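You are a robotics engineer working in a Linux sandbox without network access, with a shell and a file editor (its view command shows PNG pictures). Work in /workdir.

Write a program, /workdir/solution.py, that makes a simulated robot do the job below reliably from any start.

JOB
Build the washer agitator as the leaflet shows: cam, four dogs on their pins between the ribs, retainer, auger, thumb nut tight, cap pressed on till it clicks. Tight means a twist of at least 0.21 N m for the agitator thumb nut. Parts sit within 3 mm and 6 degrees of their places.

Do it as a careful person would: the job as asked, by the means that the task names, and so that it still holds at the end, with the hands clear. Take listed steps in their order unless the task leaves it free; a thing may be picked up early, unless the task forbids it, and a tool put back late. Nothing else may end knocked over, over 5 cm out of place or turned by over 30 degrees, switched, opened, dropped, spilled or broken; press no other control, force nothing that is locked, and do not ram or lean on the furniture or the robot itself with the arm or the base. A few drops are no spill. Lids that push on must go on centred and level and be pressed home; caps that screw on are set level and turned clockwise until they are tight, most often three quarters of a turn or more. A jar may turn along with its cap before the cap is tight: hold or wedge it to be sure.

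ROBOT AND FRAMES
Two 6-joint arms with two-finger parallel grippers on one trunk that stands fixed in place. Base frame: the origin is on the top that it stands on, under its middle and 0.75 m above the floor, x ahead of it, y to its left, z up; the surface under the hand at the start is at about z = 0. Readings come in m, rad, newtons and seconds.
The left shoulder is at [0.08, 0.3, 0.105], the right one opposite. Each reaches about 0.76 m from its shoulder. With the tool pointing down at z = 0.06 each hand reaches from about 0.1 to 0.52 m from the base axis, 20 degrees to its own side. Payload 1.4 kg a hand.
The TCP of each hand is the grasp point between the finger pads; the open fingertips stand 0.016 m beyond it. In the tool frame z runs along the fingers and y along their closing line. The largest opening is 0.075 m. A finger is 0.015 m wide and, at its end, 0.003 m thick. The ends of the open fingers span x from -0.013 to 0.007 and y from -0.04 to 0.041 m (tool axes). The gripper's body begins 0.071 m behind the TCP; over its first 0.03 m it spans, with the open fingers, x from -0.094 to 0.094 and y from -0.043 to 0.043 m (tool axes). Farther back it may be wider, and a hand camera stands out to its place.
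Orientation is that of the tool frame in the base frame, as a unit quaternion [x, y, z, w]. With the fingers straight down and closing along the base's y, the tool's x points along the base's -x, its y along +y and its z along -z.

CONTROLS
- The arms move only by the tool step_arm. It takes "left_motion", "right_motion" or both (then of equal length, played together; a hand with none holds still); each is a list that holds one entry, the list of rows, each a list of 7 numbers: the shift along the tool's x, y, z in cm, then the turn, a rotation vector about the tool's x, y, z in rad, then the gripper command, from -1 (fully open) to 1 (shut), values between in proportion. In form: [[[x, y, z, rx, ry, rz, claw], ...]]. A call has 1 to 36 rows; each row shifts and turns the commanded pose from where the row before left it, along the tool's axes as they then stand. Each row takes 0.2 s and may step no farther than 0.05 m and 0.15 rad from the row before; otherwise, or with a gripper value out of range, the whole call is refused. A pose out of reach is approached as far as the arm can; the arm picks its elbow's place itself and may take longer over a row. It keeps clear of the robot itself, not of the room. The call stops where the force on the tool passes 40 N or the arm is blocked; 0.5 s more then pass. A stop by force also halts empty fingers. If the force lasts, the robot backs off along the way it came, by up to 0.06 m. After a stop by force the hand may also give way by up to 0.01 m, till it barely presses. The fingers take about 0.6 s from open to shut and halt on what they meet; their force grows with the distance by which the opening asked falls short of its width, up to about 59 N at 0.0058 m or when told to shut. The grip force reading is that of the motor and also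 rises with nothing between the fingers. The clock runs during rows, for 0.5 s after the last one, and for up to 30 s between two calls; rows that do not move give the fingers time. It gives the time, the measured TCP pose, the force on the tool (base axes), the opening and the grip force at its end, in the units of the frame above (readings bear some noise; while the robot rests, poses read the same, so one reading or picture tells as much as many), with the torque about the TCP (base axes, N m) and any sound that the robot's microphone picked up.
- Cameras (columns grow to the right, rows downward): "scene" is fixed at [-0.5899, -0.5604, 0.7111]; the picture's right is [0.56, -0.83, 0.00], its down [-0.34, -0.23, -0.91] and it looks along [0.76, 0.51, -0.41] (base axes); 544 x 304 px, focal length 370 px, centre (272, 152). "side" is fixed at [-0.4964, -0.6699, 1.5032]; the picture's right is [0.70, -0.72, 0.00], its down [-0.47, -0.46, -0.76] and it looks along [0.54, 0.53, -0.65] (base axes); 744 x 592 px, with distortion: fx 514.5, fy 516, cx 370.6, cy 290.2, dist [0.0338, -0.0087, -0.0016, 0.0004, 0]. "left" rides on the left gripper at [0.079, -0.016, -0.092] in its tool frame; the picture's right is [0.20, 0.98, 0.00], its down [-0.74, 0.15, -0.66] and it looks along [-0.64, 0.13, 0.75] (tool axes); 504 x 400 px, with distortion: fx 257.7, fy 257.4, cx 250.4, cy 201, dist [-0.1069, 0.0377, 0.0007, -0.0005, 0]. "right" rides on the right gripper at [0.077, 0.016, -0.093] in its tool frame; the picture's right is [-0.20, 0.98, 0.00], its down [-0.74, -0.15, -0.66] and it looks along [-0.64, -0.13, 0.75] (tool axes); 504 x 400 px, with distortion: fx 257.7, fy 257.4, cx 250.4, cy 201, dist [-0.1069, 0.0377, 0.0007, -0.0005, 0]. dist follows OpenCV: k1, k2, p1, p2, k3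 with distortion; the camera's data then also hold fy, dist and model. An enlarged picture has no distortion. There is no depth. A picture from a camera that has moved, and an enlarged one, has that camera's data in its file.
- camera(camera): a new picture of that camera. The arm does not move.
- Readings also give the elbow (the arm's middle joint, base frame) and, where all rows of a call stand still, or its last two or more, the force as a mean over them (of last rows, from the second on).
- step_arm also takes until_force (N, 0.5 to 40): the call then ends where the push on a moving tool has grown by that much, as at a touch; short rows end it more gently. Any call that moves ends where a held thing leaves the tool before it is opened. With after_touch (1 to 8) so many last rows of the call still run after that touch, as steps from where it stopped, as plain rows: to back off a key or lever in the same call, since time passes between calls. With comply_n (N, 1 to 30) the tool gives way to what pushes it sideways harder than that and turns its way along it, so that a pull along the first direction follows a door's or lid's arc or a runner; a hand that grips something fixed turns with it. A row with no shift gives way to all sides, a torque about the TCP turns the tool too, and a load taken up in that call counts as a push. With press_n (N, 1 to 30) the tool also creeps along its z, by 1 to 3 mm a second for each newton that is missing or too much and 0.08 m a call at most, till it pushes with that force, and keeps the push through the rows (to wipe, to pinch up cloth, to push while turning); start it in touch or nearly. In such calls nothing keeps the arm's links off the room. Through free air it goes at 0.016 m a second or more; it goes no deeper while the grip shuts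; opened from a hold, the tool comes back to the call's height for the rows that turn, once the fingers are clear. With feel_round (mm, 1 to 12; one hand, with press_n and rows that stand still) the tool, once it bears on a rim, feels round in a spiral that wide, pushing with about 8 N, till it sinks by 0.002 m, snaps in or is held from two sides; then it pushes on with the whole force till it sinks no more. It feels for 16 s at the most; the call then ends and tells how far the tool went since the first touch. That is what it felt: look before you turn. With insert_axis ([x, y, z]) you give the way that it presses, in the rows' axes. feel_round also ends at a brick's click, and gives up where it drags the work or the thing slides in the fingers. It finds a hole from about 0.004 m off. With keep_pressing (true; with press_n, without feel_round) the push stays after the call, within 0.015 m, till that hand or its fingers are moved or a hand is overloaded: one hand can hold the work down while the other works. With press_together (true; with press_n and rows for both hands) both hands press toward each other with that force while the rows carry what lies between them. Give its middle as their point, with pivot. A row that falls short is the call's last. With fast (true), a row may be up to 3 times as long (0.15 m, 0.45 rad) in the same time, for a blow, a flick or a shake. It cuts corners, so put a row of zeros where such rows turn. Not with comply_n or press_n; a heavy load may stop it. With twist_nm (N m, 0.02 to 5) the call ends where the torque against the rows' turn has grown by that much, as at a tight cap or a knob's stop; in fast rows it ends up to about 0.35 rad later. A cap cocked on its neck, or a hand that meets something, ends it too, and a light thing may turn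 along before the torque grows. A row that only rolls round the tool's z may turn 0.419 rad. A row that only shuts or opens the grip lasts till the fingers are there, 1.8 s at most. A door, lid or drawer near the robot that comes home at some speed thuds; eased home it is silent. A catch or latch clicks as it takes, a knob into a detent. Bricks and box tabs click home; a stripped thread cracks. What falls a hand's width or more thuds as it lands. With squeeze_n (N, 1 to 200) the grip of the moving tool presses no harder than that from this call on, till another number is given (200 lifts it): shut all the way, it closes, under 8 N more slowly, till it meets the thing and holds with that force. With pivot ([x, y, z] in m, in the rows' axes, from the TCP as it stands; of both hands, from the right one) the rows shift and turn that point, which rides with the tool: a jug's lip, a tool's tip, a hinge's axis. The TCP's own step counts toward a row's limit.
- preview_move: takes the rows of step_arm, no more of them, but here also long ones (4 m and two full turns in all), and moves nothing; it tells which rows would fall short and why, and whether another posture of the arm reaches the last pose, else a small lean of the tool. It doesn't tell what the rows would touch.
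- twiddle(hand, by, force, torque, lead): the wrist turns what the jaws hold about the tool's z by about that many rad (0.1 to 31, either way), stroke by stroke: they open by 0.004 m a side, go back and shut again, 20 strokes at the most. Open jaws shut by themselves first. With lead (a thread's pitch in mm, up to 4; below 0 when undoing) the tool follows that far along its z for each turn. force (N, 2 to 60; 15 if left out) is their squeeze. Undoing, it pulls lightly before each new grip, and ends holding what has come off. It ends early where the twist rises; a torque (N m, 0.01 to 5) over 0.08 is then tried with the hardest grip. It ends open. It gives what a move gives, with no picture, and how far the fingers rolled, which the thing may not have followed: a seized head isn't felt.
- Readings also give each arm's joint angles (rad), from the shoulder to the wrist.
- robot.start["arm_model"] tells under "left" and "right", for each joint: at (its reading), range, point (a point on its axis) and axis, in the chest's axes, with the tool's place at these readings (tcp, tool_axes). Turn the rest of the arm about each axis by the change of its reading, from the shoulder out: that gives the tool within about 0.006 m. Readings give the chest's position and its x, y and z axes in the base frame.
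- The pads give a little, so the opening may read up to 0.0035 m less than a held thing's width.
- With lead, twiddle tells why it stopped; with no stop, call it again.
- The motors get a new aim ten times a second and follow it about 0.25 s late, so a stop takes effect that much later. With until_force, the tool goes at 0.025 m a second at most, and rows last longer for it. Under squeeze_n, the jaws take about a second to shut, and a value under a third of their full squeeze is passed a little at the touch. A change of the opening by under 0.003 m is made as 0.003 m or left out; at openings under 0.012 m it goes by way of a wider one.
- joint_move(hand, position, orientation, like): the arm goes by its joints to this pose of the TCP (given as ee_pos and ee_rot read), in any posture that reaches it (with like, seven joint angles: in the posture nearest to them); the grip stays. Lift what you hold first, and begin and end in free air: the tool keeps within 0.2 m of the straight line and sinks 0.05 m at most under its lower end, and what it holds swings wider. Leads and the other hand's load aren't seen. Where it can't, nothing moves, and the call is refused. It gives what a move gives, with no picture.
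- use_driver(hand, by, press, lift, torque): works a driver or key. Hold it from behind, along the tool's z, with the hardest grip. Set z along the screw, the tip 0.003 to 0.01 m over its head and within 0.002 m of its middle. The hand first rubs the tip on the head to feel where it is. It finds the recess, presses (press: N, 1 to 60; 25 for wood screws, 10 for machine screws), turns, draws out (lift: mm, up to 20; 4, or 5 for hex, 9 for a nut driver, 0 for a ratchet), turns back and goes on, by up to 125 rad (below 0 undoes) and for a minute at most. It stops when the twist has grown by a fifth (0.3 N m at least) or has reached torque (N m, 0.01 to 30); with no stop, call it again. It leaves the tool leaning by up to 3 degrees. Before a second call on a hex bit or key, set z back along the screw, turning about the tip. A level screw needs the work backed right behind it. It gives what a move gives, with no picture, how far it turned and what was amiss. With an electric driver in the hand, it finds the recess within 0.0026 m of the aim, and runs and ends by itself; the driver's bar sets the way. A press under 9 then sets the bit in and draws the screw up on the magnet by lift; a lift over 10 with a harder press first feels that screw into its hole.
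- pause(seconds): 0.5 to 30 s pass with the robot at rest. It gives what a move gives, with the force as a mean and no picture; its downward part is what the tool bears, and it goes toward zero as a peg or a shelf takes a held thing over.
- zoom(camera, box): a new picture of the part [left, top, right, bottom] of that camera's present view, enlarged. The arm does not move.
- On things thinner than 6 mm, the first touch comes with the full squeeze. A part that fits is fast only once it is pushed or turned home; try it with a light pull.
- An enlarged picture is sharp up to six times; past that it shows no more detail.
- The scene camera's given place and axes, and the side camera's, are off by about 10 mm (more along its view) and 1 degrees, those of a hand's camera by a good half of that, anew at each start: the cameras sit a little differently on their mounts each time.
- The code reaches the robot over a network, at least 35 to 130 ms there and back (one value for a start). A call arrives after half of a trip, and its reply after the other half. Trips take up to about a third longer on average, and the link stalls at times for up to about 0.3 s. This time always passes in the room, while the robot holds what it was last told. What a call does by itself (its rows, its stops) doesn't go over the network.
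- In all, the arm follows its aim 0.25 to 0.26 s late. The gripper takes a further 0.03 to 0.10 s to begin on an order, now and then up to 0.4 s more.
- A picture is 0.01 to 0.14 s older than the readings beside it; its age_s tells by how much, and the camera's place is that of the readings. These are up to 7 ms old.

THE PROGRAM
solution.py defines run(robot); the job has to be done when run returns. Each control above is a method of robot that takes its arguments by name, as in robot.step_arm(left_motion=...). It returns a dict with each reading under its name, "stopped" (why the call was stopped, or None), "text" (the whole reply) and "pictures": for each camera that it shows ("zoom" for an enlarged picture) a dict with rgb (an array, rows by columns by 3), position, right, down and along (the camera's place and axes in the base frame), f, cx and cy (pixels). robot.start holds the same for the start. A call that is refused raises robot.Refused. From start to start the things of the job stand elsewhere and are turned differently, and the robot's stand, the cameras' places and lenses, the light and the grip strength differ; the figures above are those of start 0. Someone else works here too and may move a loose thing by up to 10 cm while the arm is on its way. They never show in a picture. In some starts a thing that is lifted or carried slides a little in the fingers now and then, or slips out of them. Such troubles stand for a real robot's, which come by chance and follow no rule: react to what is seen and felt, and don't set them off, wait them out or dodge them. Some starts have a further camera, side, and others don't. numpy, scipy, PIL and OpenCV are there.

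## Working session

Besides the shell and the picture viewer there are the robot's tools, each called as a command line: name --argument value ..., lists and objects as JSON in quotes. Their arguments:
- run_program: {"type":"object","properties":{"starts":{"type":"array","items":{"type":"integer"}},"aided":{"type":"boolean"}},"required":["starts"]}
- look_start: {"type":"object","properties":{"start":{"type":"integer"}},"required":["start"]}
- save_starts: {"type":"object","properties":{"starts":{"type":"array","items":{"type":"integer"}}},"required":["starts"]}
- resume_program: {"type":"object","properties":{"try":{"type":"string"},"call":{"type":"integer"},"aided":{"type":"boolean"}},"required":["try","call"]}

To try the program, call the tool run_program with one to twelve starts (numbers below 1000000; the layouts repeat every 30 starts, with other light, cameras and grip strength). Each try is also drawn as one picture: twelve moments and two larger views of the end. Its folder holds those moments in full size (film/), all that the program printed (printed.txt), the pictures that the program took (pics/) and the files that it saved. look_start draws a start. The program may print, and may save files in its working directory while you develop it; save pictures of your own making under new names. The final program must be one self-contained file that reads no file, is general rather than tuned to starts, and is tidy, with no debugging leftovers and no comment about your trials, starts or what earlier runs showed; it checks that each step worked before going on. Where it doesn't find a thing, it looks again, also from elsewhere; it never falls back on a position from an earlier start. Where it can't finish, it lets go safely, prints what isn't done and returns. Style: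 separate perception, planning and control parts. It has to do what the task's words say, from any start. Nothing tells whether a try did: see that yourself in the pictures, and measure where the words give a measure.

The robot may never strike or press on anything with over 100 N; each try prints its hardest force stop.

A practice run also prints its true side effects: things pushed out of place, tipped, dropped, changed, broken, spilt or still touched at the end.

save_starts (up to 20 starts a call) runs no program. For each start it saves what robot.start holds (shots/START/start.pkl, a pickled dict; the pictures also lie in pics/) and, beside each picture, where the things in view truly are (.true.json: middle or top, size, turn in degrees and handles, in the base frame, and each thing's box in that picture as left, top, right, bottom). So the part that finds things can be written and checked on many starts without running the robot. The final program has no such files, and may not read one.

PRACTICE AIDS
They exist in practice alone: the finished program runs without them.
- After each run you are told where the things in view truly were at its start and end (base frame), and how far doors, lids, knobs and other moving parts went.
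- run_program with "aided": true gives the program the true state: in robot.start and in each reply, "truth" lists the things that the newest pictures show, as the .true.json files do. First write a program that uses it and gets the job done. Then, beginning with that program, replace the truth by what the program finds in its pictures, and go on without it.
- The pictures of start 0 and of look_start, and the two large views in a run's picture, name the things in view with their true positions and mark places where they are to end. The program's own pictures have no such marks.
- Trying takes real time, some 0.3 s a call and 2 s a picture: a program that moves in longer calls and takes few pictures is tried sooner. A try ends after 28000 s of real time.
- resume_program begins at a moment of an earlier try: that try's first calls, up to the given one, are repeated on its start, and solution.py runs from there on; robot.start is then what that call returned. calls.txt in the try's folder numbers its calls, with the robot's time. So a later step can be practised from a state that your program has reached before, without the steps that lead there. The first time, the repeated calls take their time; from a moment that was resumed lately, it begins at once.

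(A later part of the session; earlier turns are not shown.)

run_program --starts '[76,77,78,79,80,81,82,83,84,85,86,87]' --aided true

```text
start 76: the program ran to its end; ended at 1058 s after 746 calls; force stops 0; side effects: none; picture: runs/035_start76/film.png
truly, at the start (base frame, m): agitator base middle [0.296, -0.204, 0.076], turned -95.0 degrees; agitator cam middle [0.276, 0.253, 0.026], turned -90.0 degrees; agitator dog middle [0.373, 0.273, 0.015], turned 0.0 degrees; agitator dog middle [0.373, 0.221, 0.015], turned 0.0 degrees; agitator dog middle [0.373, 0.169, 0.015], turned 0.0 degrees; agitator dog middle [0.373, 0.117, 0.015], turned 0.0 degrees; dog retainer middle [0.276, 0.137, 0.017], turned -90.0 degrees; agitator auger middle [0.282, -0.451, 0.05], turned -75.0 degrees; agitator thumb nut middle [0.268, -0.572, 0.016], turned -75.0 degrees; agitator cap middle [0.353, -0.548, 0.024], turned -75.0 degrees; dog parts board middle [0.32, 0.195, 0.006], turned -90.0 degrees; dish sponge middle [0.567, 0.19, 0.016]; washing machine agitator leaflet middle [0.586, -0.134, 0.133], turned -87.0 degrees; spray bottle trigger middle [0.58, -0.427, 0.225], turned to -0.0 degrees (shut 0.0, open 20.0); auger parts board middle [0.292, -0.489, 0.006], turned -75.0 degrees; spray bottle middle [0.613, -0.444, 0.135], turned -27.0 degrees
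truly, at the end (base frame, m): agitator base middle [0.296, -0.204, 0.076], turned -95.0 degrees; agitator cam middle [0.296, -0.204, 0.09], turned -91.0 degrees; agitator dog middle [0.291, -0.173, 0.085], turned 164.0 degrees; agitator dog middle [0.327, -0.198, 0.085], turned 73.0 degrees; agitator dog middle [0.303, -0.235, 0.085], turned -16.0 degrees; agitator dog middle [0.265, -0.209, 0.085], turned -107.0 degrees; dog retainer middle [0.296, -0.204, 0.102], turned -127.0 degrees; agitator auger middle [0.296, -0.204, 0.1], turned 70.0 degrees; agitator thumb nut middle [0.296, -0.204, 0.15], turned 5.0 degrees; agitator cap middle [0.296, -0.204, 0.15], turned -45.0 degrees; auger parts board middle [0.292, -0.489, 0.006], turned -75.0 degrees; dog parts board middle [0.32, 0.195, 0.006], turned -90.0 degrees; spray bottle trigger middle [0.58, -0.427, 0.225], turned to -0.0 degrees (shut 0.0, open 20.0); spray bottle middle [0.613, -0.444, 0.135], turned -27.0 degrees; dish sponge middle [0.567, 0.19, 0.016]; washing machine agitator leaflet middle [0.586, -0.134, 0.133], turned -87.0 degrees
truly, parts that move: spray bottle trigger turns from 0 (shut) to 20 (open) degrees: -0 at the start, -0 to -0 on the way, -0 at the end
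c683 Trying to set the cap on: the right arm was stopped: stopped in row 4 (right hand): the held thing left the tool; the commanded pose is now the measured one.
c746 The agitator is built.

start 77: the program ran to its end; ended at 1063 s after 751 calls; force stops 0; side effects: none; picture: runs/035_start77/film.png
truly, at the start (base frame, m): agitator base middle [0.241, -0.086, 0.076], turned -70.0 degrees; agitator cam middle [0.276, 0.353, 0.026], turned -90.0 degrees; agitator dog middle [0.373, 0.373, 0.015], turned 0.0 degrees; agitator dog middle [0.373, 0.321, 0.015], turned 0.0 degrees; agitator dog middle [0.393, 0.268, 0.015], turned -114.0 degrees; agitator dog middle [0.373, 0.217, 0.015], turned 0.0 degrees; dog retainer middle [0.276, 0.237, 0.017], turned -90.0 degrees; agitator auger middle [0.298, -0.367, 0.05], turned -71.0 degrees; agitator thumb nut middle [0.289, -0.477, 0.016], turned 147.0 degrees; agitator cap middle [0.377, -0.458, 0.024], turned -71.0 degrees; dog parts board middle [0.32, 0.295, 0.006], turned -90.0 degrees; spray bottle middle [0.57, -0.33, 0.135], turned 25.0 degrees; spray bottle trigger middle [0.537, -0.345, 0.225], turned to -0.0 degrees (shut 0.0, open 20.0); auger parts board middle [0.311, -0.405, 0.006], turned -71.0 degrees; dish sponge middle [0.572, 0.279, 0.016]; carrot top middle [0.553, -0.529, 0.012], turned -165.0 degrees
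truly, at the end (base frame, m): agitator base middle [0.241, -0.086, 0.076], turned -70.0 degrees; agitator cam middle [0.241, -0.086, 0.09], turned 34.0 degrees; agitator dog middle [0.219, -0.064, 0.085], turned -161.0 degrees; agitator dog middle [0.219, -0.109, 0.085], turned -71.0 degrees; agitator dog middle [0.262, -0.064, 0.085], turned 108.0 degrees; agitator dog middle [0.263, -0.108, 0.085], turned 20.0 degrees; dog retainer middle [0.241, -0.086, 0.102], turned -94.0 degrees; agitator auger middle [0.241, -0.086, 0.1], turned 99.0 degrees; agitator thumb nut middle [0.241, -0.086, 0.15], turned 137.0 degrees; agitator cap middle [0.241, -0.086, 0.15], turned -7.0 degrees; auger parts board middle [0.311, -0.405, 0.006], turned -71.0 degrees; dog parts board middle [0.32, 0.295, 0.006], turned -90.0 degrees; spray bottle trigger middle [0.537, -0.345, 0.225], turned to -0.0 degrees (shut 0.0, open 20.0); spray bottle middle [0.57, -0.33, 0.135], turned 25.0 degrees; dish sponge middle [0.572, 0.279, 0.016]; carrot top middle [0.553, -0.529, 0.012], turned -165.0 degrees
truly, parts that move: spray bottle trigger turns from 0 (shut) to 20 (open) degrees: -0 at the start, -0 to -0 on the way, -0 at the end
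c751 The agitator is built.

start 78: the program ran to its end; ended at 897 s after 622 calls; force stops 0; side effects: none; picture: runs/035_start78/film.png
truly, at the start (base frame, m): agitator base middle [0.179, -0.084, 0.076], turned -99.0 degrees; agitator cam middle [0.227, 0.3, 0.026], turned -89.0 degrees; agitator dog middle [0.323, 0.322, 0.015], turned 1.0 degrees; agitator dog middle [0.324, 0.27, 0.015], turned 1.0 degrees; agitator dog middle [0.325, 0.218, 0.015], turned 1.0 degrees; agitator dog middle [0.327, 0.166, 0.015], turned 1.0 degrees; dog retainer middle [0.23, 0.172, 0.017], turned -23.0 degrees; agitator auger middle [0.296, -0.359, 0.05], turned -95.0 degrees; agitator thumb nut middle [0.254, -0.45, 0.016], turned 126.0 degrees; agitator cap middle [0.329, -0.474, 0.024], turned -95.0 degrees; dog parts board middle [0.272, 0.243, 0.006], turned -89.0 degrees; spray bottle trigger middle [0.523, -0.384, 0.225], turned to -0.0 degrees (shut 0.0, open 20.0); auger parts board middle [0.292, -0.399, 0.006], turned -95.0 degrees; spray bottle middle [0.56, -0.382, 0.135], turned 3.0 degrees; dish sponge middle [0.6, 0.246, 0.016]; washing machine agitator leaflet middle [0.548, -0.07, 0.133], turned -92.0 degrees
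truly, at the end (base frame, m): agitator base middle [0.179, -0.084, 0.076], turned -99.0 degrees; agitator cam middle [0.179, -0.084, 0.09], turned -27.0 degrees; agitator dog middle [0.142, 0.063, 0.007], turned 164.0 degrees; agitator dog middle [0.149, -0.075, 0.085], turned -131.0 degrees; agitator dog middle [0.187, -0.053, 0.085], turned 138.0 degrees; dog retainer middle [0.23, 0.172, 0.017], turned -23.0 degrees; agitator auger middle [0.296, -0.359, 0.05], turned -95.0 degrees; agitator thumb nut middle [0.254, -0.45, 0.016], turned 126.0 degrees; agitator cap middle [0.329, -0.474, 0.024], turned -95.0 degrees; auger parts board middle [0.292, -0.399, 0.006], turned -95.0 degrees; dog parts board middle [0.272, 0.243, 0.006], turned -89.0 degrees; spray bottle trigger middle [0.523, -0.384, 0.225], turned to -0.0 degrees (shut 0.0, open 20.0); spray bottle middle [0.56, -0.382, 0.135], turned 3.0 degrees; carrot top middle [0.506, -0.56, 0.012], turned -131.0 degrees; dish sponge middle [0.6, 0.246, 0.016]; scrap saucer middle [0.526, -0.577, 0.01], turned 19.0 degrees
truly, parts that move: spray bottle trigger turns from 0 (shut) to 20 (open) degrees: -0 at the start, -0 to -0 on the way, -0 at the end
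c375 Trying to fit dog 3: no grasp suits the dog.
c401 Trying to fit dog 3: the right arm fell short of its aim.
c435 Trying to fit dog 3: the cam is not where it was.
c468 Trying to fit dog 3: the cam is not where it was.
c502 Trying to fit dog 3: the cam is not where it was.
c538 Trying to fit dog 3: the cam is not where it was.
c570 Trying to fit dog 3: the cam is not where it was.
c604 Trying to fit dog 3: the cam is not where it was.
c622 Not done: fit dog 3; fit dog 4; fit the retainer; fit the auger; start the thumb nut; tighten the thumb nut; set the cap on; press the cap home; take the hands away

start 79: the program ran to its end; ended at 986 s after 714 calls; force stops 0; side effects: none; picture: runs/035_start79/film.png
truly, at the start (base frame, m): agitator base middle [0.229, -0.122, 0.076], turned 164.0 degrees; agitator cam middle [0.276, 0.253, 0.026], turned -90.0 degrees; agitator dog middle [0.373, 0.273, 0.015], turned 0.0 degrees; agitator dog middle [0.373, 0.221, 0.015], turned 0.0 degrees; agitator dog middle [0.373, 0.169, 0.015], turned 0.0 degrees; agitator dog middle [0.373, 0.117, 0.015], turned 0.0 degrees; dog retainer middle [0.276, 0.137, 0.017], turned -90.0 degrees; agitator auger middle [0.348, -0.45, 0.05], turned -107.0 degrees; agitator thumb nut middle [0.272, -0.545, 0.016], turned -107.0 degrees; agitator cap middle [0.356, -0.57, 0.024], turned -107.0 degrees; dog parts board middle [0.32, 0.195, 0.006], turned -90.0 degrees; spray bottle trigger middle [0.536, -0.428, 0.225], turned to -0.0 degrees (shut 0.0, open 20.0); spray bottle middle [0.572, -0.422, 0.135], turned 10.0 degrees; auger parts board middle [0.336, -0.488, 0.006], turned -107.0 degrees; dish sponge middle [0.596, 0.204, 0.016]; washing machine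 agitator leaflet middle [0.593, -0.115, 0.133], turned -86.0 degrees
truly, at the end (base frame, m): agitator base middle [0.228, -0.123, 0.076], turned 164.0 degrees; agitator cam middle [0.228, -0.123, 0.09], turned -109.0 degrees; agitator dog middle [0.259, -0.127, 0.085], turned 53.0 degrees; agitator dog middle [0.224, -0.154, 0.085], turned -33.0 degrees; agitator dog middle [0.232, -0.092, 0.085], turned 143.0 degrees; agitator dog middle [0.197, -0.119, 0.085], turned -126.0 degrees; dog retainer middle [0.228, -0.123, 0.102], turned -123.0 degrees; agitator auger middle [0.229, -0.122, 0.1], turned -34.0 degrees; agitator thumb nut middle [0.228, -0.123, 0.15], turned -128.0 degrees; agitator cap middle [0.229, -0.122, 0.15], turned -57.0 degrees; auger parts board middle [0.336, -0.488, 0.006], turned -107.0 degrees; dog parts board middle [0.32, 0.195, 0.006], turned -90.0 degrees; spray bottle trigger middle [0.536, -0.428, 0.225], turned to -0.0 degrees (shut 0.0, open 20.0); spray bottle middle [0.572, -0.422, 0.135], turned 10.0 degrees; dish sponge middle [0.596, 0.204, 0.016]; washing machine agitator leaflet middle [0.593, -0.115, 0.133], turned -86.0 degrees
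truly, parts that move: spray bottle trigger turns from 0 (shut) to 20 (open) degrees: -0 at the start, -0 to -0 on the way, -0 at the end
c714 The agitator is built.

start 80: the program ran to its end; ended at 1015 s after 739 calls; force stops 0; side effects: none; picture: runs/035_start80/film.png
truly, at the start (base frame, m): agitator base middle [0.252, -0.163, 0.076], turned 97.0 degrees; agitator cam middle [0.304, 0.258, 0.026], turned -92.0 degrees; agitator dog middle [0.402, 0.274, 0.015], turned -2.0 degrees; agitator dog middle [0.416, 0.222, 0.015], turned -10.0 degrees; agitator dog middle [0.397, 0.17, 0.015], turned -2.0 degrees; agitator dog middle [0.395, 0.118, 0.015], turned -2.0 degrees; dog retainer middle [0.316, 0.138, 0.017], turned -11.0 degrees; agitator auger middle [0.345, -0.452, 0.05], turned -109.0 degrees; agitator thumb nut middle [0.291, -0.552, 0.016], turned -25.0 degrees; agitator cap middle [0.35, -0.572, 0.024], turned -109.0 degrees; auger parts board middle [0.332, -0.49, 0.006], turned -109.0 degrees; dog parts board middle [0.346, 0.199, 0.006], turned -92.0 degrees; dish sponge middle [0.57, 0.156, 0.016]; spray bottle trigger middle [0.549, -0.415, 0.225], turned to -0.0 degrees (shut 0.0, open 20.0); spray bottle middle [0.585, -0.415, 0.135], turned 0.0 degrees; carrot top middle [0.605, -0.554, 0.012], turned -161.0 degrees
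truly, at the end (base frame, m): agitator base middle [0.251, -0.164, 0.076], turned 96.0 degrees; agitator cam middle [0.251, -0.164, 0.09], turned 127.0 degrees; agitator dog middle [0.228, -0.143, 0.085], turned -159.0 degrees; agitator dog middle [0.23, -0.187, 0.085], turned -69.0 degrees; agitator dog middle [0.271, -0.14, 0.085], turned 112.0 degrees; agitator dog middle [0.275, -0.185, 0.085], turned 21.0 degrees; dog retainer middle [0.251, -0.164, 0.102], turned -58.0 degrees; agitator auger middle [0.251, -0.164, 0.1], turned -52.0 degrees; agitator thumb nut middle [0.251, -0.164, 0.15], turned 35.0 degrees; agitator cap middle [0.251, -0.164, 0.15], turned -59.0 degrees; auger parts board middle [0.332, -0.49, 0.006], turned -109.0 degrees; dog parts board middle [0.346, 0.199, 0.006], turned -92.0 degrees; spray bottle trigger middle [0.549, -0.415, 0.225], turned to -0.0 degrees (shut 0.0, open 20.0); spray bottle middle [0.585, -0.415, 0.135], turned 0.0 degrees; dish sponge middle [0.57, 0.156, 0.016]; washing machine agitator leaflet middle [0.606, -0.145, 0.133], turned -90.0 degrees
truly, parts that move: spray bottle trigger turns from 0 (shut) to 20 (open) degrees: -0 at the start, -0 to -0 on the way, -0 at the end
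c739 The agitator is built.

start 81: the program ran to its end; ended at 1168 s after 831 calls; force stops 0; side effects: none; picture: runs/035_start81/film.png
truly, at the start (base frame, m): agitator base middle [0.321, -0.104, 0.076], turned -89.0 degrees; agitator cam middle [0.267, 0.357, 0.026], turned -92.0 degrees; agitator dog middle [0.365, 0.373, 0.015], turned -2.0 degrees; agitator dog middle [0.363, 0.321, 0.015], turned -2.0 degrees; agitator dog middle [0.374, 0.259, 0.015], turned 134.0 degrees; agitator dog middle [0.367, 0.216, 0.015], turned -174.0 degrees; dog retainer middle [0.263, 0.241, 0.017], turned -92.0 degrees; agitator auger middle [0.304, -0.333, 0.05], turned -76.0 degrees; agitator thumb nut middle [0.292, -0.471, 0.016], turned -76.0 degrees; agitator cap middle [0.374, -0.431, 0.024], turned -76.0 degrees; dog parts board middle [0.309, 0.297, 0.006], turned -92.0 degrees; auger parts board middle [0.314, -0.372, 0.006], turned -76.0 degrees; spray bottle trigger middle [0.588, -0.323, 0.225], turned to -0.0 degrees (shut 0.0, open 20.0); dish sponge middle [0.595, 0.313, 0.016]; spray bottle middle [0.618, -0.343, 0.135], turned -34.0 degrees; carrot top middle [0.563, -0.504, 0.012], turned -179.0 degrees
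truly, at the end (base frame, m): agitator base middle [0.321, -0.104, 0.076], turned -89.0 degrees; agitator cam middle [0.322, -0.104, 0.09], turned -117.0 degrees; agitator dog middle [0.292, -0.095, 0.085], turned -132.0 degrees; agitator dog middle [0.33, -0.073, 0.085], turned 138.0 degrees; agitator dog middle [0.353, -0.111, 0.085], turned 47.0 degrees; agitator dog middle [0.313, -0.134, 0.085], turned -43.0 degrees; dog retainer middle [0.323, -0.103, 0.102], turned 163.0 degrees; agitator auger middle [0.322, -0.103, 0.1], turned -105.0 degrees; agitator thumb nut middle [0.321, -0.104, 0.15], turned -63.0 degrees; agitator cap middle [0.322, -0.103, 0.15], turned -50.0 degrees; auger parts board middle [0.314, -0.372, 0.006], turned -76.0 degrees; dog parts board middle [0.309, 0.297, 0.006], turned -92.0 degrees; spray bottle trigger middle [0.588, -0.323, 0.225], turned to -0.0 degrees (shut 0.0, open 20.0); spray bottle middle [0.618, -0.343, 0.135], turned -34.0 degrees; carrot top middle [0.563, -0.504, 0.012], turned -179.0 degrees; celery stub middle [0.544, -0.542, 0.012], turned -59.0 degrees
truly, parts that move: spray bottle trigger turns from 0 (shut) to 20 (open) degrees: -0 at the start, -0 to -0 on the way, -0 at the end
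c482 Trying to fit the retainer: the right arm was stopped: stopped in row 5 (right hand): the held thing left the tool; the commanded pose is now the measured one.
c831 The agitator is built.

start 82: the program ran to its end; ended at 1020 s after 747 calls; force stops 0; side effects: none; picture: runs/035_start82/film.png
truly, at the start (base frame, m): agitator base middle [0.217, -0.117, 0.076], turned -95.0 degrees; agitator cam middle [0.295, 0.248, 0.026], turned -83.0 degrees; agitator dog middle [0.385, 0.271, 0.015], turned 30.0 degrees; agitator dog middle [0.377, 0.223, 0.015], turned 9.0 degrees; agitator dog middle [0.385, 0.172, 0.015], turned 9.0 degrees; agitator dog middle [0.399, 0.113, 0.015], turned -64.0 degrees; dog retainer middle [0.305, 0.129, 0.017], turned 20.0 degrees; agitator auger middle [0.293, -0.466, 0.05], turned -71.0 degrees; agitator thumb nut middle [0.278, -0.574, 0.016], turned 130.0 degrees; agitator cap middle [0.371, -0.557, 0.024], turned -71.0 degrees; dog parts board middle [0.329, 0.19, 0.006], turned -81.0 degrees; dish sponge middle [0.56, 0.195, 0.016]; spray bottle middle [0.597, -0.427, 0.135], turned 21.0 degrees; spray bottle trigger middle [0.563, -0.441, 0.225], turned to -0.0 degrees (shut 0.0, open 20.0); auger parts board middle [0.306, -0.504, 0.006], turned -71.0 degrees; washing machine agitator leaflet middle [0.58, -0.105, 0.133], turned -91.0 degrees
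truly, at the end (base frame, m): agitator base middle [0.217, -0.117, 0.076], turned -95.0 degrees; agitator cam middle [0.217, -0.118, 0.09], turned -26.0 degrees; agitator dog middle [0.247, -0.126, 0.085], turned 48.0 degrees; agitator dog middle [0.209, -0.148, 0.085], turned -39.0 degrees; agitator dog middle [0.224, -0.088, 0.085], turned 138.0 degrees; agitator dog middle [0.187, -0.111, 0.085], turned -129.0 degrees; dog retainer middle [0.217, -0.118, 0.102], turned -1.0 degrees; agitator auger middle [0.216, -0.118, 0.1], turned -21.0 degrees; agitator thumb nut middle [0.217, -0.117, 0.15], turned -121.0 degrees; agitator cap middle [0.216, -0.118, 0.15], turned -10.0 degrees; auger parts board middle [0.306, -0.504, 0.006], turned -71.0 degrees; dog parts board middle [0.329, 0.19, 0.006], turned -81.0 degrees; spray bottle trigger middle [0.563, -0.441, 0.225], turned to -0.0 degrees (shut 0.0, open 20.0); spray bottle middle [0.597, -0.427, 0.135], turned 21.0 degrees; dish sponge middle [0.56, 0.195, 0.016]; washing machine agitator leaflet middle [0.58, -0.105, 0.133], turned -91.0 degrees
truly, parts that move: spray bottle trigger turns from 0 (shut) to 20 (open) degrees: -0 at the start, -0 to -0 on the way, -0 at the end
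c747 The agitator is built.

start 83: the program ran to its end; ended at 1022 s after 736 calls; force stops 0; side effects: none; picture: runs/035_start83/film.png
truly, at the start (base frame, m): agitator base middle [0.255, -0.151, 0.076], turned 154.0 degrees; agitator cam middle [0.306, 0.259, 0.026], turned -103.0 degrees; agitator dog middle [0.394, 0.273, 0.015], turned 1.0 degrees; agitator dog middle [0.394, 0.221, 0.015], turned 1.0 degrees; agitator dog middle [0.395, 0.169, 0.015], turned 1.0 degrees; agitator dog middle [0.396, 0.117, 0.015], turned 1.0 degrees; dog retainer middle [0.299, 0.136, 0.017], turned -89.0 degrees; agitator auger middle [0.261, -0.454, 0.05], turned -64.0 degrees; agitator thumb nut middle [0.271, -0.576, 0.016], turned -64.0 degrees; agitator cap middle [0.35, -0.536, 0.024], turned -64.0 degrees; dog parts board middle [0.342, 0.195, 0.006], turned -89.0 degrees; dish sponge middle [0.601, 0.191, 0.016]; washing machine agitator leaflet middle [0.573, -0.109, 0.133], turned -93.0 degrees; spray bottle trigger middle [0.596, -0.416, 0.225], turned to -0.0 degrees (shut 0.0, open 20.0); auger parts board middle [0.278, -0.49, 0.006], turned -64.0 degrees; spray bottle middle [0.63, -0.43, 0.135], turned -23.0 degrees
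truly, at the end (base frame, m): agitator base middle [0.255, -0.151, 0.076], turned 154.0 degrees; agitator cam middle [0.255, -0.15, 0.09], turned 125.0 degrees; agitator dog middle [0.232, -0.129, 0.085], turned -161.0 degrees; agitator dog middle [0.233, -0.173, 0.085], turned -72.0 degrees; agitator dog middle [0.276, -0.128, 0.085], turned 112.0 degrees; agitator dog middle [0.277, -0.172, 0.085], turned 18.0 degrees; dog retainer middle [0.255, -0.15, 0.102], turned -95.0 degrees; agitator auger middle [0.254, -0.151, 0.1], turned -41.0 degrees; agitator thumb nut middle [0.255, -0.151, 0.15], turned 40.0 degrees; agitator cap middle [0.254, -0.151, 0.15], turned 13.0 degrees; auger parts board middle [0.278, -0.49, 0.006], turned -64.0 degrees; dog parts board middle [0.342, 0.195, 0.006], turned -89.0 degrees; spray bottle trigger middle [0.596, -0.416, 0.225], turned to -0.0 degrees (shut 0.0, open 20.0); spray bottle middle [0.63, -0.43, 0.135], turned -23.0 degrees; washing machine agitator leaflet middle [0.573, -0.109, 0.133], turned -93.0 degrees; dish sponge middle [0.601, 0.191, 0.016]
truly, parts that move: spray bottle trigger turns from 0 (shut) to 20 (open) degrees: -0 at the start, -0 to -0 on the way, -0 at the end
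c736 The agitator is built.

start 84: the program ran to its end; ended at 1088 s after 770 calls; force stops 0; side effects: none; picture: runs/035_start84/film.png
truly, at the start (base frame, m): agitator base middle [0.247, -0.118, 0.076], turned -170.0 degrees; agitator cam middle [0.276, 0.24, 0.026], turned -90.0 degrees; agitator dog middle [0.373, 0.273, 0.015], turned 0.0 degrees; agitator dog middle [0.373, 0.221, 0.015], turned 0.0 degrees; agitator dog middle [0.376, 0.182, 0.015], turned 140.0 degrees; agitator dog middle [0.373, 0.117, 0.015], turned 0.0 degrees; dog retainer middle [0.276, 0.137, 0.017], turned -90.0 degrees; agitator auger middle [0.321, -0.416, 0.05], turned -75.0 degrees; agitator thumb nut middle [0.308, -0.537, 0.016], turned -75.0 degrees; agitator cap middle [0.387, -0.525, 0.024], turned 56.0 degrees; auger parts board middle [0.331, -0.455, 0.006], turned -75.0 degrees; dog parts board middle [0.32, 0.195, 0.006], turned -90.0 degrees; dish sponge middle [0.572, 0.178, 0.016]; spray bottle trigger middle [0.522, -0.414, 0.225], turned to -0.0 degrees (shut 0.0, open 20.0); spray bottle middle [0.558, -0.413, 0.135], turned 2.0 degrees; celery stub middle [0.57, -0.609, 0.012], turned -55.0 degrees
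truly, at the end (base frame, m): agitator base middle [0.247, -0.118, 0.076], turned -170.0 degrees; agitator cam middle [0.247, -0.117, 0.09], turned 11.0 degrees; agitator dog middle [0.235, -0.088, 0.085], turned 176.0 degrees; agitator dog middle [0.275, -0.105, 0.085], turned 87.0 degrees; agitator dog middle [0.217, -0.129, 0.085], turned -95.0 degrees; agitator dog middle [0.259, -0.146, 0.085], turned -4.0 degrees; dog retainer middle [0.247, -0.117, 0.102], turned -120.0 degrees; agitator auger middle [0.247, -0.117, 0.1], turned -66.0 degrees; agitator thumb nut middle [0.247, -0.118, 0.15], turned 24.0 degrees; agitator cap middle [0.247, -0.117, 0.15], turned 103.0 degrees; auger parts board middle [0.331, -0.455, 0.006], turned -75.0 degrees; spray bottle trigger middle [0.522, -0.414, 0.225], turned to -0.0 degrees (shut 0.0, open 20.0); dog parts board middle [0.32, 0.195, 0.006], turned -90.0 degrees; spray bottle middle [0.558, -0.413, 0.135], turned 2.0 degrees; dish sponge middle [0.572, 0.178, 0.016]; washing machine agitator leaflet middle [0.59, -0.142, 0.133], turned -93.0 degrees
truly, parts that move: spray bottle trigger turns from 0 (shut) to 20 (open) degrees: -0 at the start, -0 to -0 on the way, -0 at the end
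c66 Trying to fit the cam: the left arm was stopped: stopped in row 7 (left hand): the held thing left the tool; the commanded pose is now the measured one.
c770 The agitator is built.

start 85: the program ran to its end; ended at 1076 s after 735 calls; force stops 0; side effects: none; picture: runs/035_start85/film.png
truly, at the start (base frame, m): agitator base middle [0.238, -0.105, 0.076], turned 71.0 degrees; agitator cam middle [0.272, 0.264, 0.026], turned -96.0 degrees; agitator dog middle [0.37, 0.275, 0.015], turned -6.0 degrees; agitator dog middle [0.365, 0.223, 0.015], turned -6.0 degrees; agitator dog middle [0.341, 0.162, 0.015], turned 128.0 degrees; agitator dog middle [0.355, 0.119, 0.015], turned -6.0 degrees; dog retainer middle [0.26, 0.149, 0.017], turned -96.0 degrees; agitator auger middle [0.269, -0.416, 0.05], turned -61.0 degrees; agitator thumb nut middle [0.317, -0.537, 0.016], turned -168.0 degrees; agitator cap middle [0.361, -0.493, 0.024], turned -61.0 degrees; auger parts board middle [0.288, -0.451, 0.006], turned -61.0 degrees; dog parts board middle [0.31, 0.202, 0.006], turned -96.0 degrees; dish sponge middle [0.59, 0.163, 0.016]; spray bottle middle [0.594, -0.443, 0.135], turned 40.0 degrees; celery stub middle [0.578, -0.636, 0.012], turned -54.0 degrees; carrot top middle [0.594, -0.597, 0.012], turned -174.0 degrees
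truly, at the end (base frame, m): agitator base middle [0.237, -0.105, 0.076], turned 71.0 degrees; agitator cam middle [0.238, -0.105, 0.09], turned 13.0 degrees; agitator dog middle [0.224, -0.076, 0.085], turned 178.0 degrees; agitator dog middle [0.266, -0.091, 0.085], turned 87.0 degrees; agitator dog middle [0.209, -0.117, 0.085], turned -91.0 degrees; agitator dog middle [0.251, -0.132, 0.085], turned -3.0 degrees; dog retainer middle [0.238, -0.104, 0.102], turned -108.0 degrees; agitator auger middle [0.238, -0.105, 0.1], turned 115.0 degrees; agitator thumb nut middle [0.237, -0.105, 0.15], turned -137.0 degrees; agitator cap middle [0.238, -0.105, 0.15], turned 8.0 degrees; auger parts board middle [0.288, -0.451, 0.006], turned -61.0 degrees; dog parts board middle [0.31, 0.202, 0.006], turned -96.0 degrees; spray bottle trigger middle [0.566, -0.467, 0.225], turned to -0.0 degrees (shut 0.0, open 20.0); spray bottle middle [0.594, -0.443, 0.135], turned 40.0 degrees; washing machine agitator leaflet middle [0.575, -0.142, 0.133], turned -94.0 degrees; dish sponge middle [0.59, 0.163, 0.016]
truly, parts that move: pizza box left back ear turns from 90 (shut) to 0 (open) degrees: 0 at the start, 0 to 0 on the way, 0 at the end; pizza box left side turns from 90 (shut) to 0 (open) degrees: 0 at the start, 0 to 0 on the way, 0 at the end; pizza box left lid wing turns from 90 (shut) to 0 (open) degrees: 0 at the start, 0 to 0 on the way, 0 at the end; pizza box back wall turns from 90 (shut) to 0 (open) degrees: -0 at the start, -0 to -0 on the way, -0 at the end; pizza box lid turns from 90 (shut) to 0 (open) degrees: 0 at the start, 0 to 0 on the way, 0 at the end; spray bottle trigger turns from 0 (shut) to 20 (open) degrees: -0 at the start, -0 to -0 on the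 way, -0 at the end
c735 The agitator is built.

start 86: the program ran to its end; ended at 1056 s after 739 calls; force stops 0; side effects: none; picture: runs/035_start86/film.png
truly, at the start (base frame, m): agitator base middle [0.228, -0.132, 0.076], turned -92.0 degrees; agitator cam middle [0.267, 0.262, 0.026], turned -40.0 degrees; agitator dog middle [0.373, 0.273, 0.015], turned 0.0 degrees; agitator dog middle [0.373, 0.221, 0.015], turned 0.0 degrees; agitator dog middle [0.375, 0.182, 0.015], turned -127.0 degrees; agitator dog middle [0.373, 0.117, 0.015], turned 0.0 degrees; dog retainer middle [0.276, 0.137, 0.017], turned -90.0 degrees; agitator auger middle [0.317, -0.423, 0.05], turned -92.0 degrees; agitator thumb nut middle [0.27, -0.536, 0.016], turned -92.0 degrees; agitator cap middle [0.358, -0.536, 0.024], turned -92.0 degrees; dog parts board middle [0.32, 0.195, 0.006], turned -90.0 degrees; spray bottle trigger middle [0.511, -0.42, 0.225], turned to -0.0 degrees (shut 0.0, open 20.0); spray bottle middle [0.548, -0.42, 0.135], turned 1.0 degrees; dish sponge middle [0.567, 0.216, 0.016]; auger parts board middle [0.316, -0.463, 0.006], turned -92.0 degrees; washing machine agitator leaflet middle [0.562, -0.104, 0.133], turned -84.0 degrees
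truly, at the end (base frame, m): agitator base middle [0.227, -0.131, 0.076], turned -93.0 degrees; agitator cam middle [0.228, -0.131, 0.09], turned 75.0 degrees; agitator dog middle [0.23, -0.1, 0.085], turned 150.0 degrees; agitator dog middle [0.259, -0.132, 0.085], turned 59.0 degrees; agitator dog middle [0.196, -0.128, 0.085], turned -123.0 degrees; agitator dog middle [0.225, -0.162, 0.085], turned -33.0 degrees; dog retainer middle [0.227, -0.13, 0.102], turned -120.0 degrees; agitator auger middle [0.228, -0.131, 0.1], turned -49.0 degrees; agitator thumb nut middle [0.227, -0.131, 0.15], turned 4.0 degrees; agitator cap middle [0.228, -0.131, 0.15], turned -56.0 degrees; auger parts board middle [0.316, -0.463, 0.006], turned -92.0 degrees; spray bottle trigger middle [0.511, -0.42, 0.225], turned to -0.0 degrees (shut 0.0, open 20.0); dog parts board middle [0.32, 0.195, 0.006], turned -90.0 degrees; spray bottle middle [0.548, -0.42, 0.135], turned 1.0 degrees; dish sponge middle [0.567, 0.216, 0.016]; washing machine agitator leaflet middle [0.562, -0.104, 0.133], turned -84.0 degrees
truly, parts that move: spray bottle trigger turns from 0 (shut) to 20 (open) degrees: -0 at the start, -0 to -0 on the way, -0 at the end
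c520 Trying to start the thumb nut: the right arm was stopped: stopped in row 4 (right hand): the held thing left the tool; the commanded pose is now the measured one.
c739 The agitator is built.

start 87: the program ran to its end; ended at 1108 s after 778 calls; force stops 0; side effects: none; picture: runs/035_start87/film.png
truly, at the start (base frame, m): agitator base middle [0.324, -0.204, 0.076], turned -88.0 degrees; agitator cam middle [0.276, 0.253, 0.026], turned -90.0 degrees; agitator dog middle [0.373, 0.273, 0.015], turned 0.0 degrees; agitator dog middle [0.373, 0.221, 0.015], turned 0.0 degrees; agitator dog middle [0.359, 0.186, 0.015], turned -136.0 degrees; agitator dog middle [0.373, 0.117, 0.015], turned 0.0 degrees; dog retainer middle [0.276, 0.137, 0.017], turned -90.0 degrees; agitator auger middle [0.358, -0.442, 0.05], turned -90.0 degrees; agitator thumb nut middle [0.315, -0.556, 0.016], turned -90.0 degrees; agitator cap middle [0.423, -0.566, 0.024], turned 172.0 degrees; dog parts board middle [0.32, 0.195, 0.006], turned -90.0 degrees; auger parts board middle [0.359, -0.482, 0.006], turned -90.0 degrees; dish sponge middle [0.614, 0.171, 0.016]; carrot top middle [0.568, -0.587, 0.012], turned -136.0 degrees; spray bottle trigger middle [0.585, -0.424, 0.225], turned to -0.0 degrees (shut 0.0, open 20.0); celery stub middle [0.579, -0.627, 0.012], turned -16.0 degrees
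truly, at the end (base frame, m): agitator base middle [0.325, -0.114, 0.076], turned -88.0 degrees; agitator cam middle [0.325, -0.113, 0.09], turned -146.0 degrees; agitator dog middle [0.303, -0.092, 0.085], turned -161.0 degrees; agitator dog middle [0.346, -0.09, 0.085], turned 110.0 degrees; agitator dog middle [0.347, -0.134, 0.085], turned 22.0 degrees; agitator dog middle [0.303, -0.135, 0.085], turned -72.0 degrees; dog retainer middle [0.325, -0.112, 0.102], turned -110.0 degrees; agitator auger middle [0.325, -0.113, 0.1], turned -41.0 degrees; agitator thumb nut middle [0.325, -0.114, 0.15], turned -3.0 degrees; agitator cap middle [0.325, -0.113, 0.15], turned -136.0 degrees; auger parts board middle [0.359, -0.482, 0.006], turned -90.0 degrees; dog parts board middle [0.32, 0.195, 0.006], turned -90.0 degrees; spray bottle trigger middle [0.585, -0.424, 0.225], turned to -0.0 degrees (shut 0.0, open 20.0); spray bottle middle [0.622, -0.422, 0.135], turned 3.0 degrees; washing machine agitator leaflet middle [0.578, -0.109, 0.133], turned -85.0 degrees; carrot top middle [0.568, -0.587, 0.012], turned -136.0 degrees
truly, parts that move: spray bottle trigger turns from 0 (shut) to 20 (open) degrees: -0 at the start, -0 to -0 on the way, -0 at the end
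c778 The agitator is built.
```

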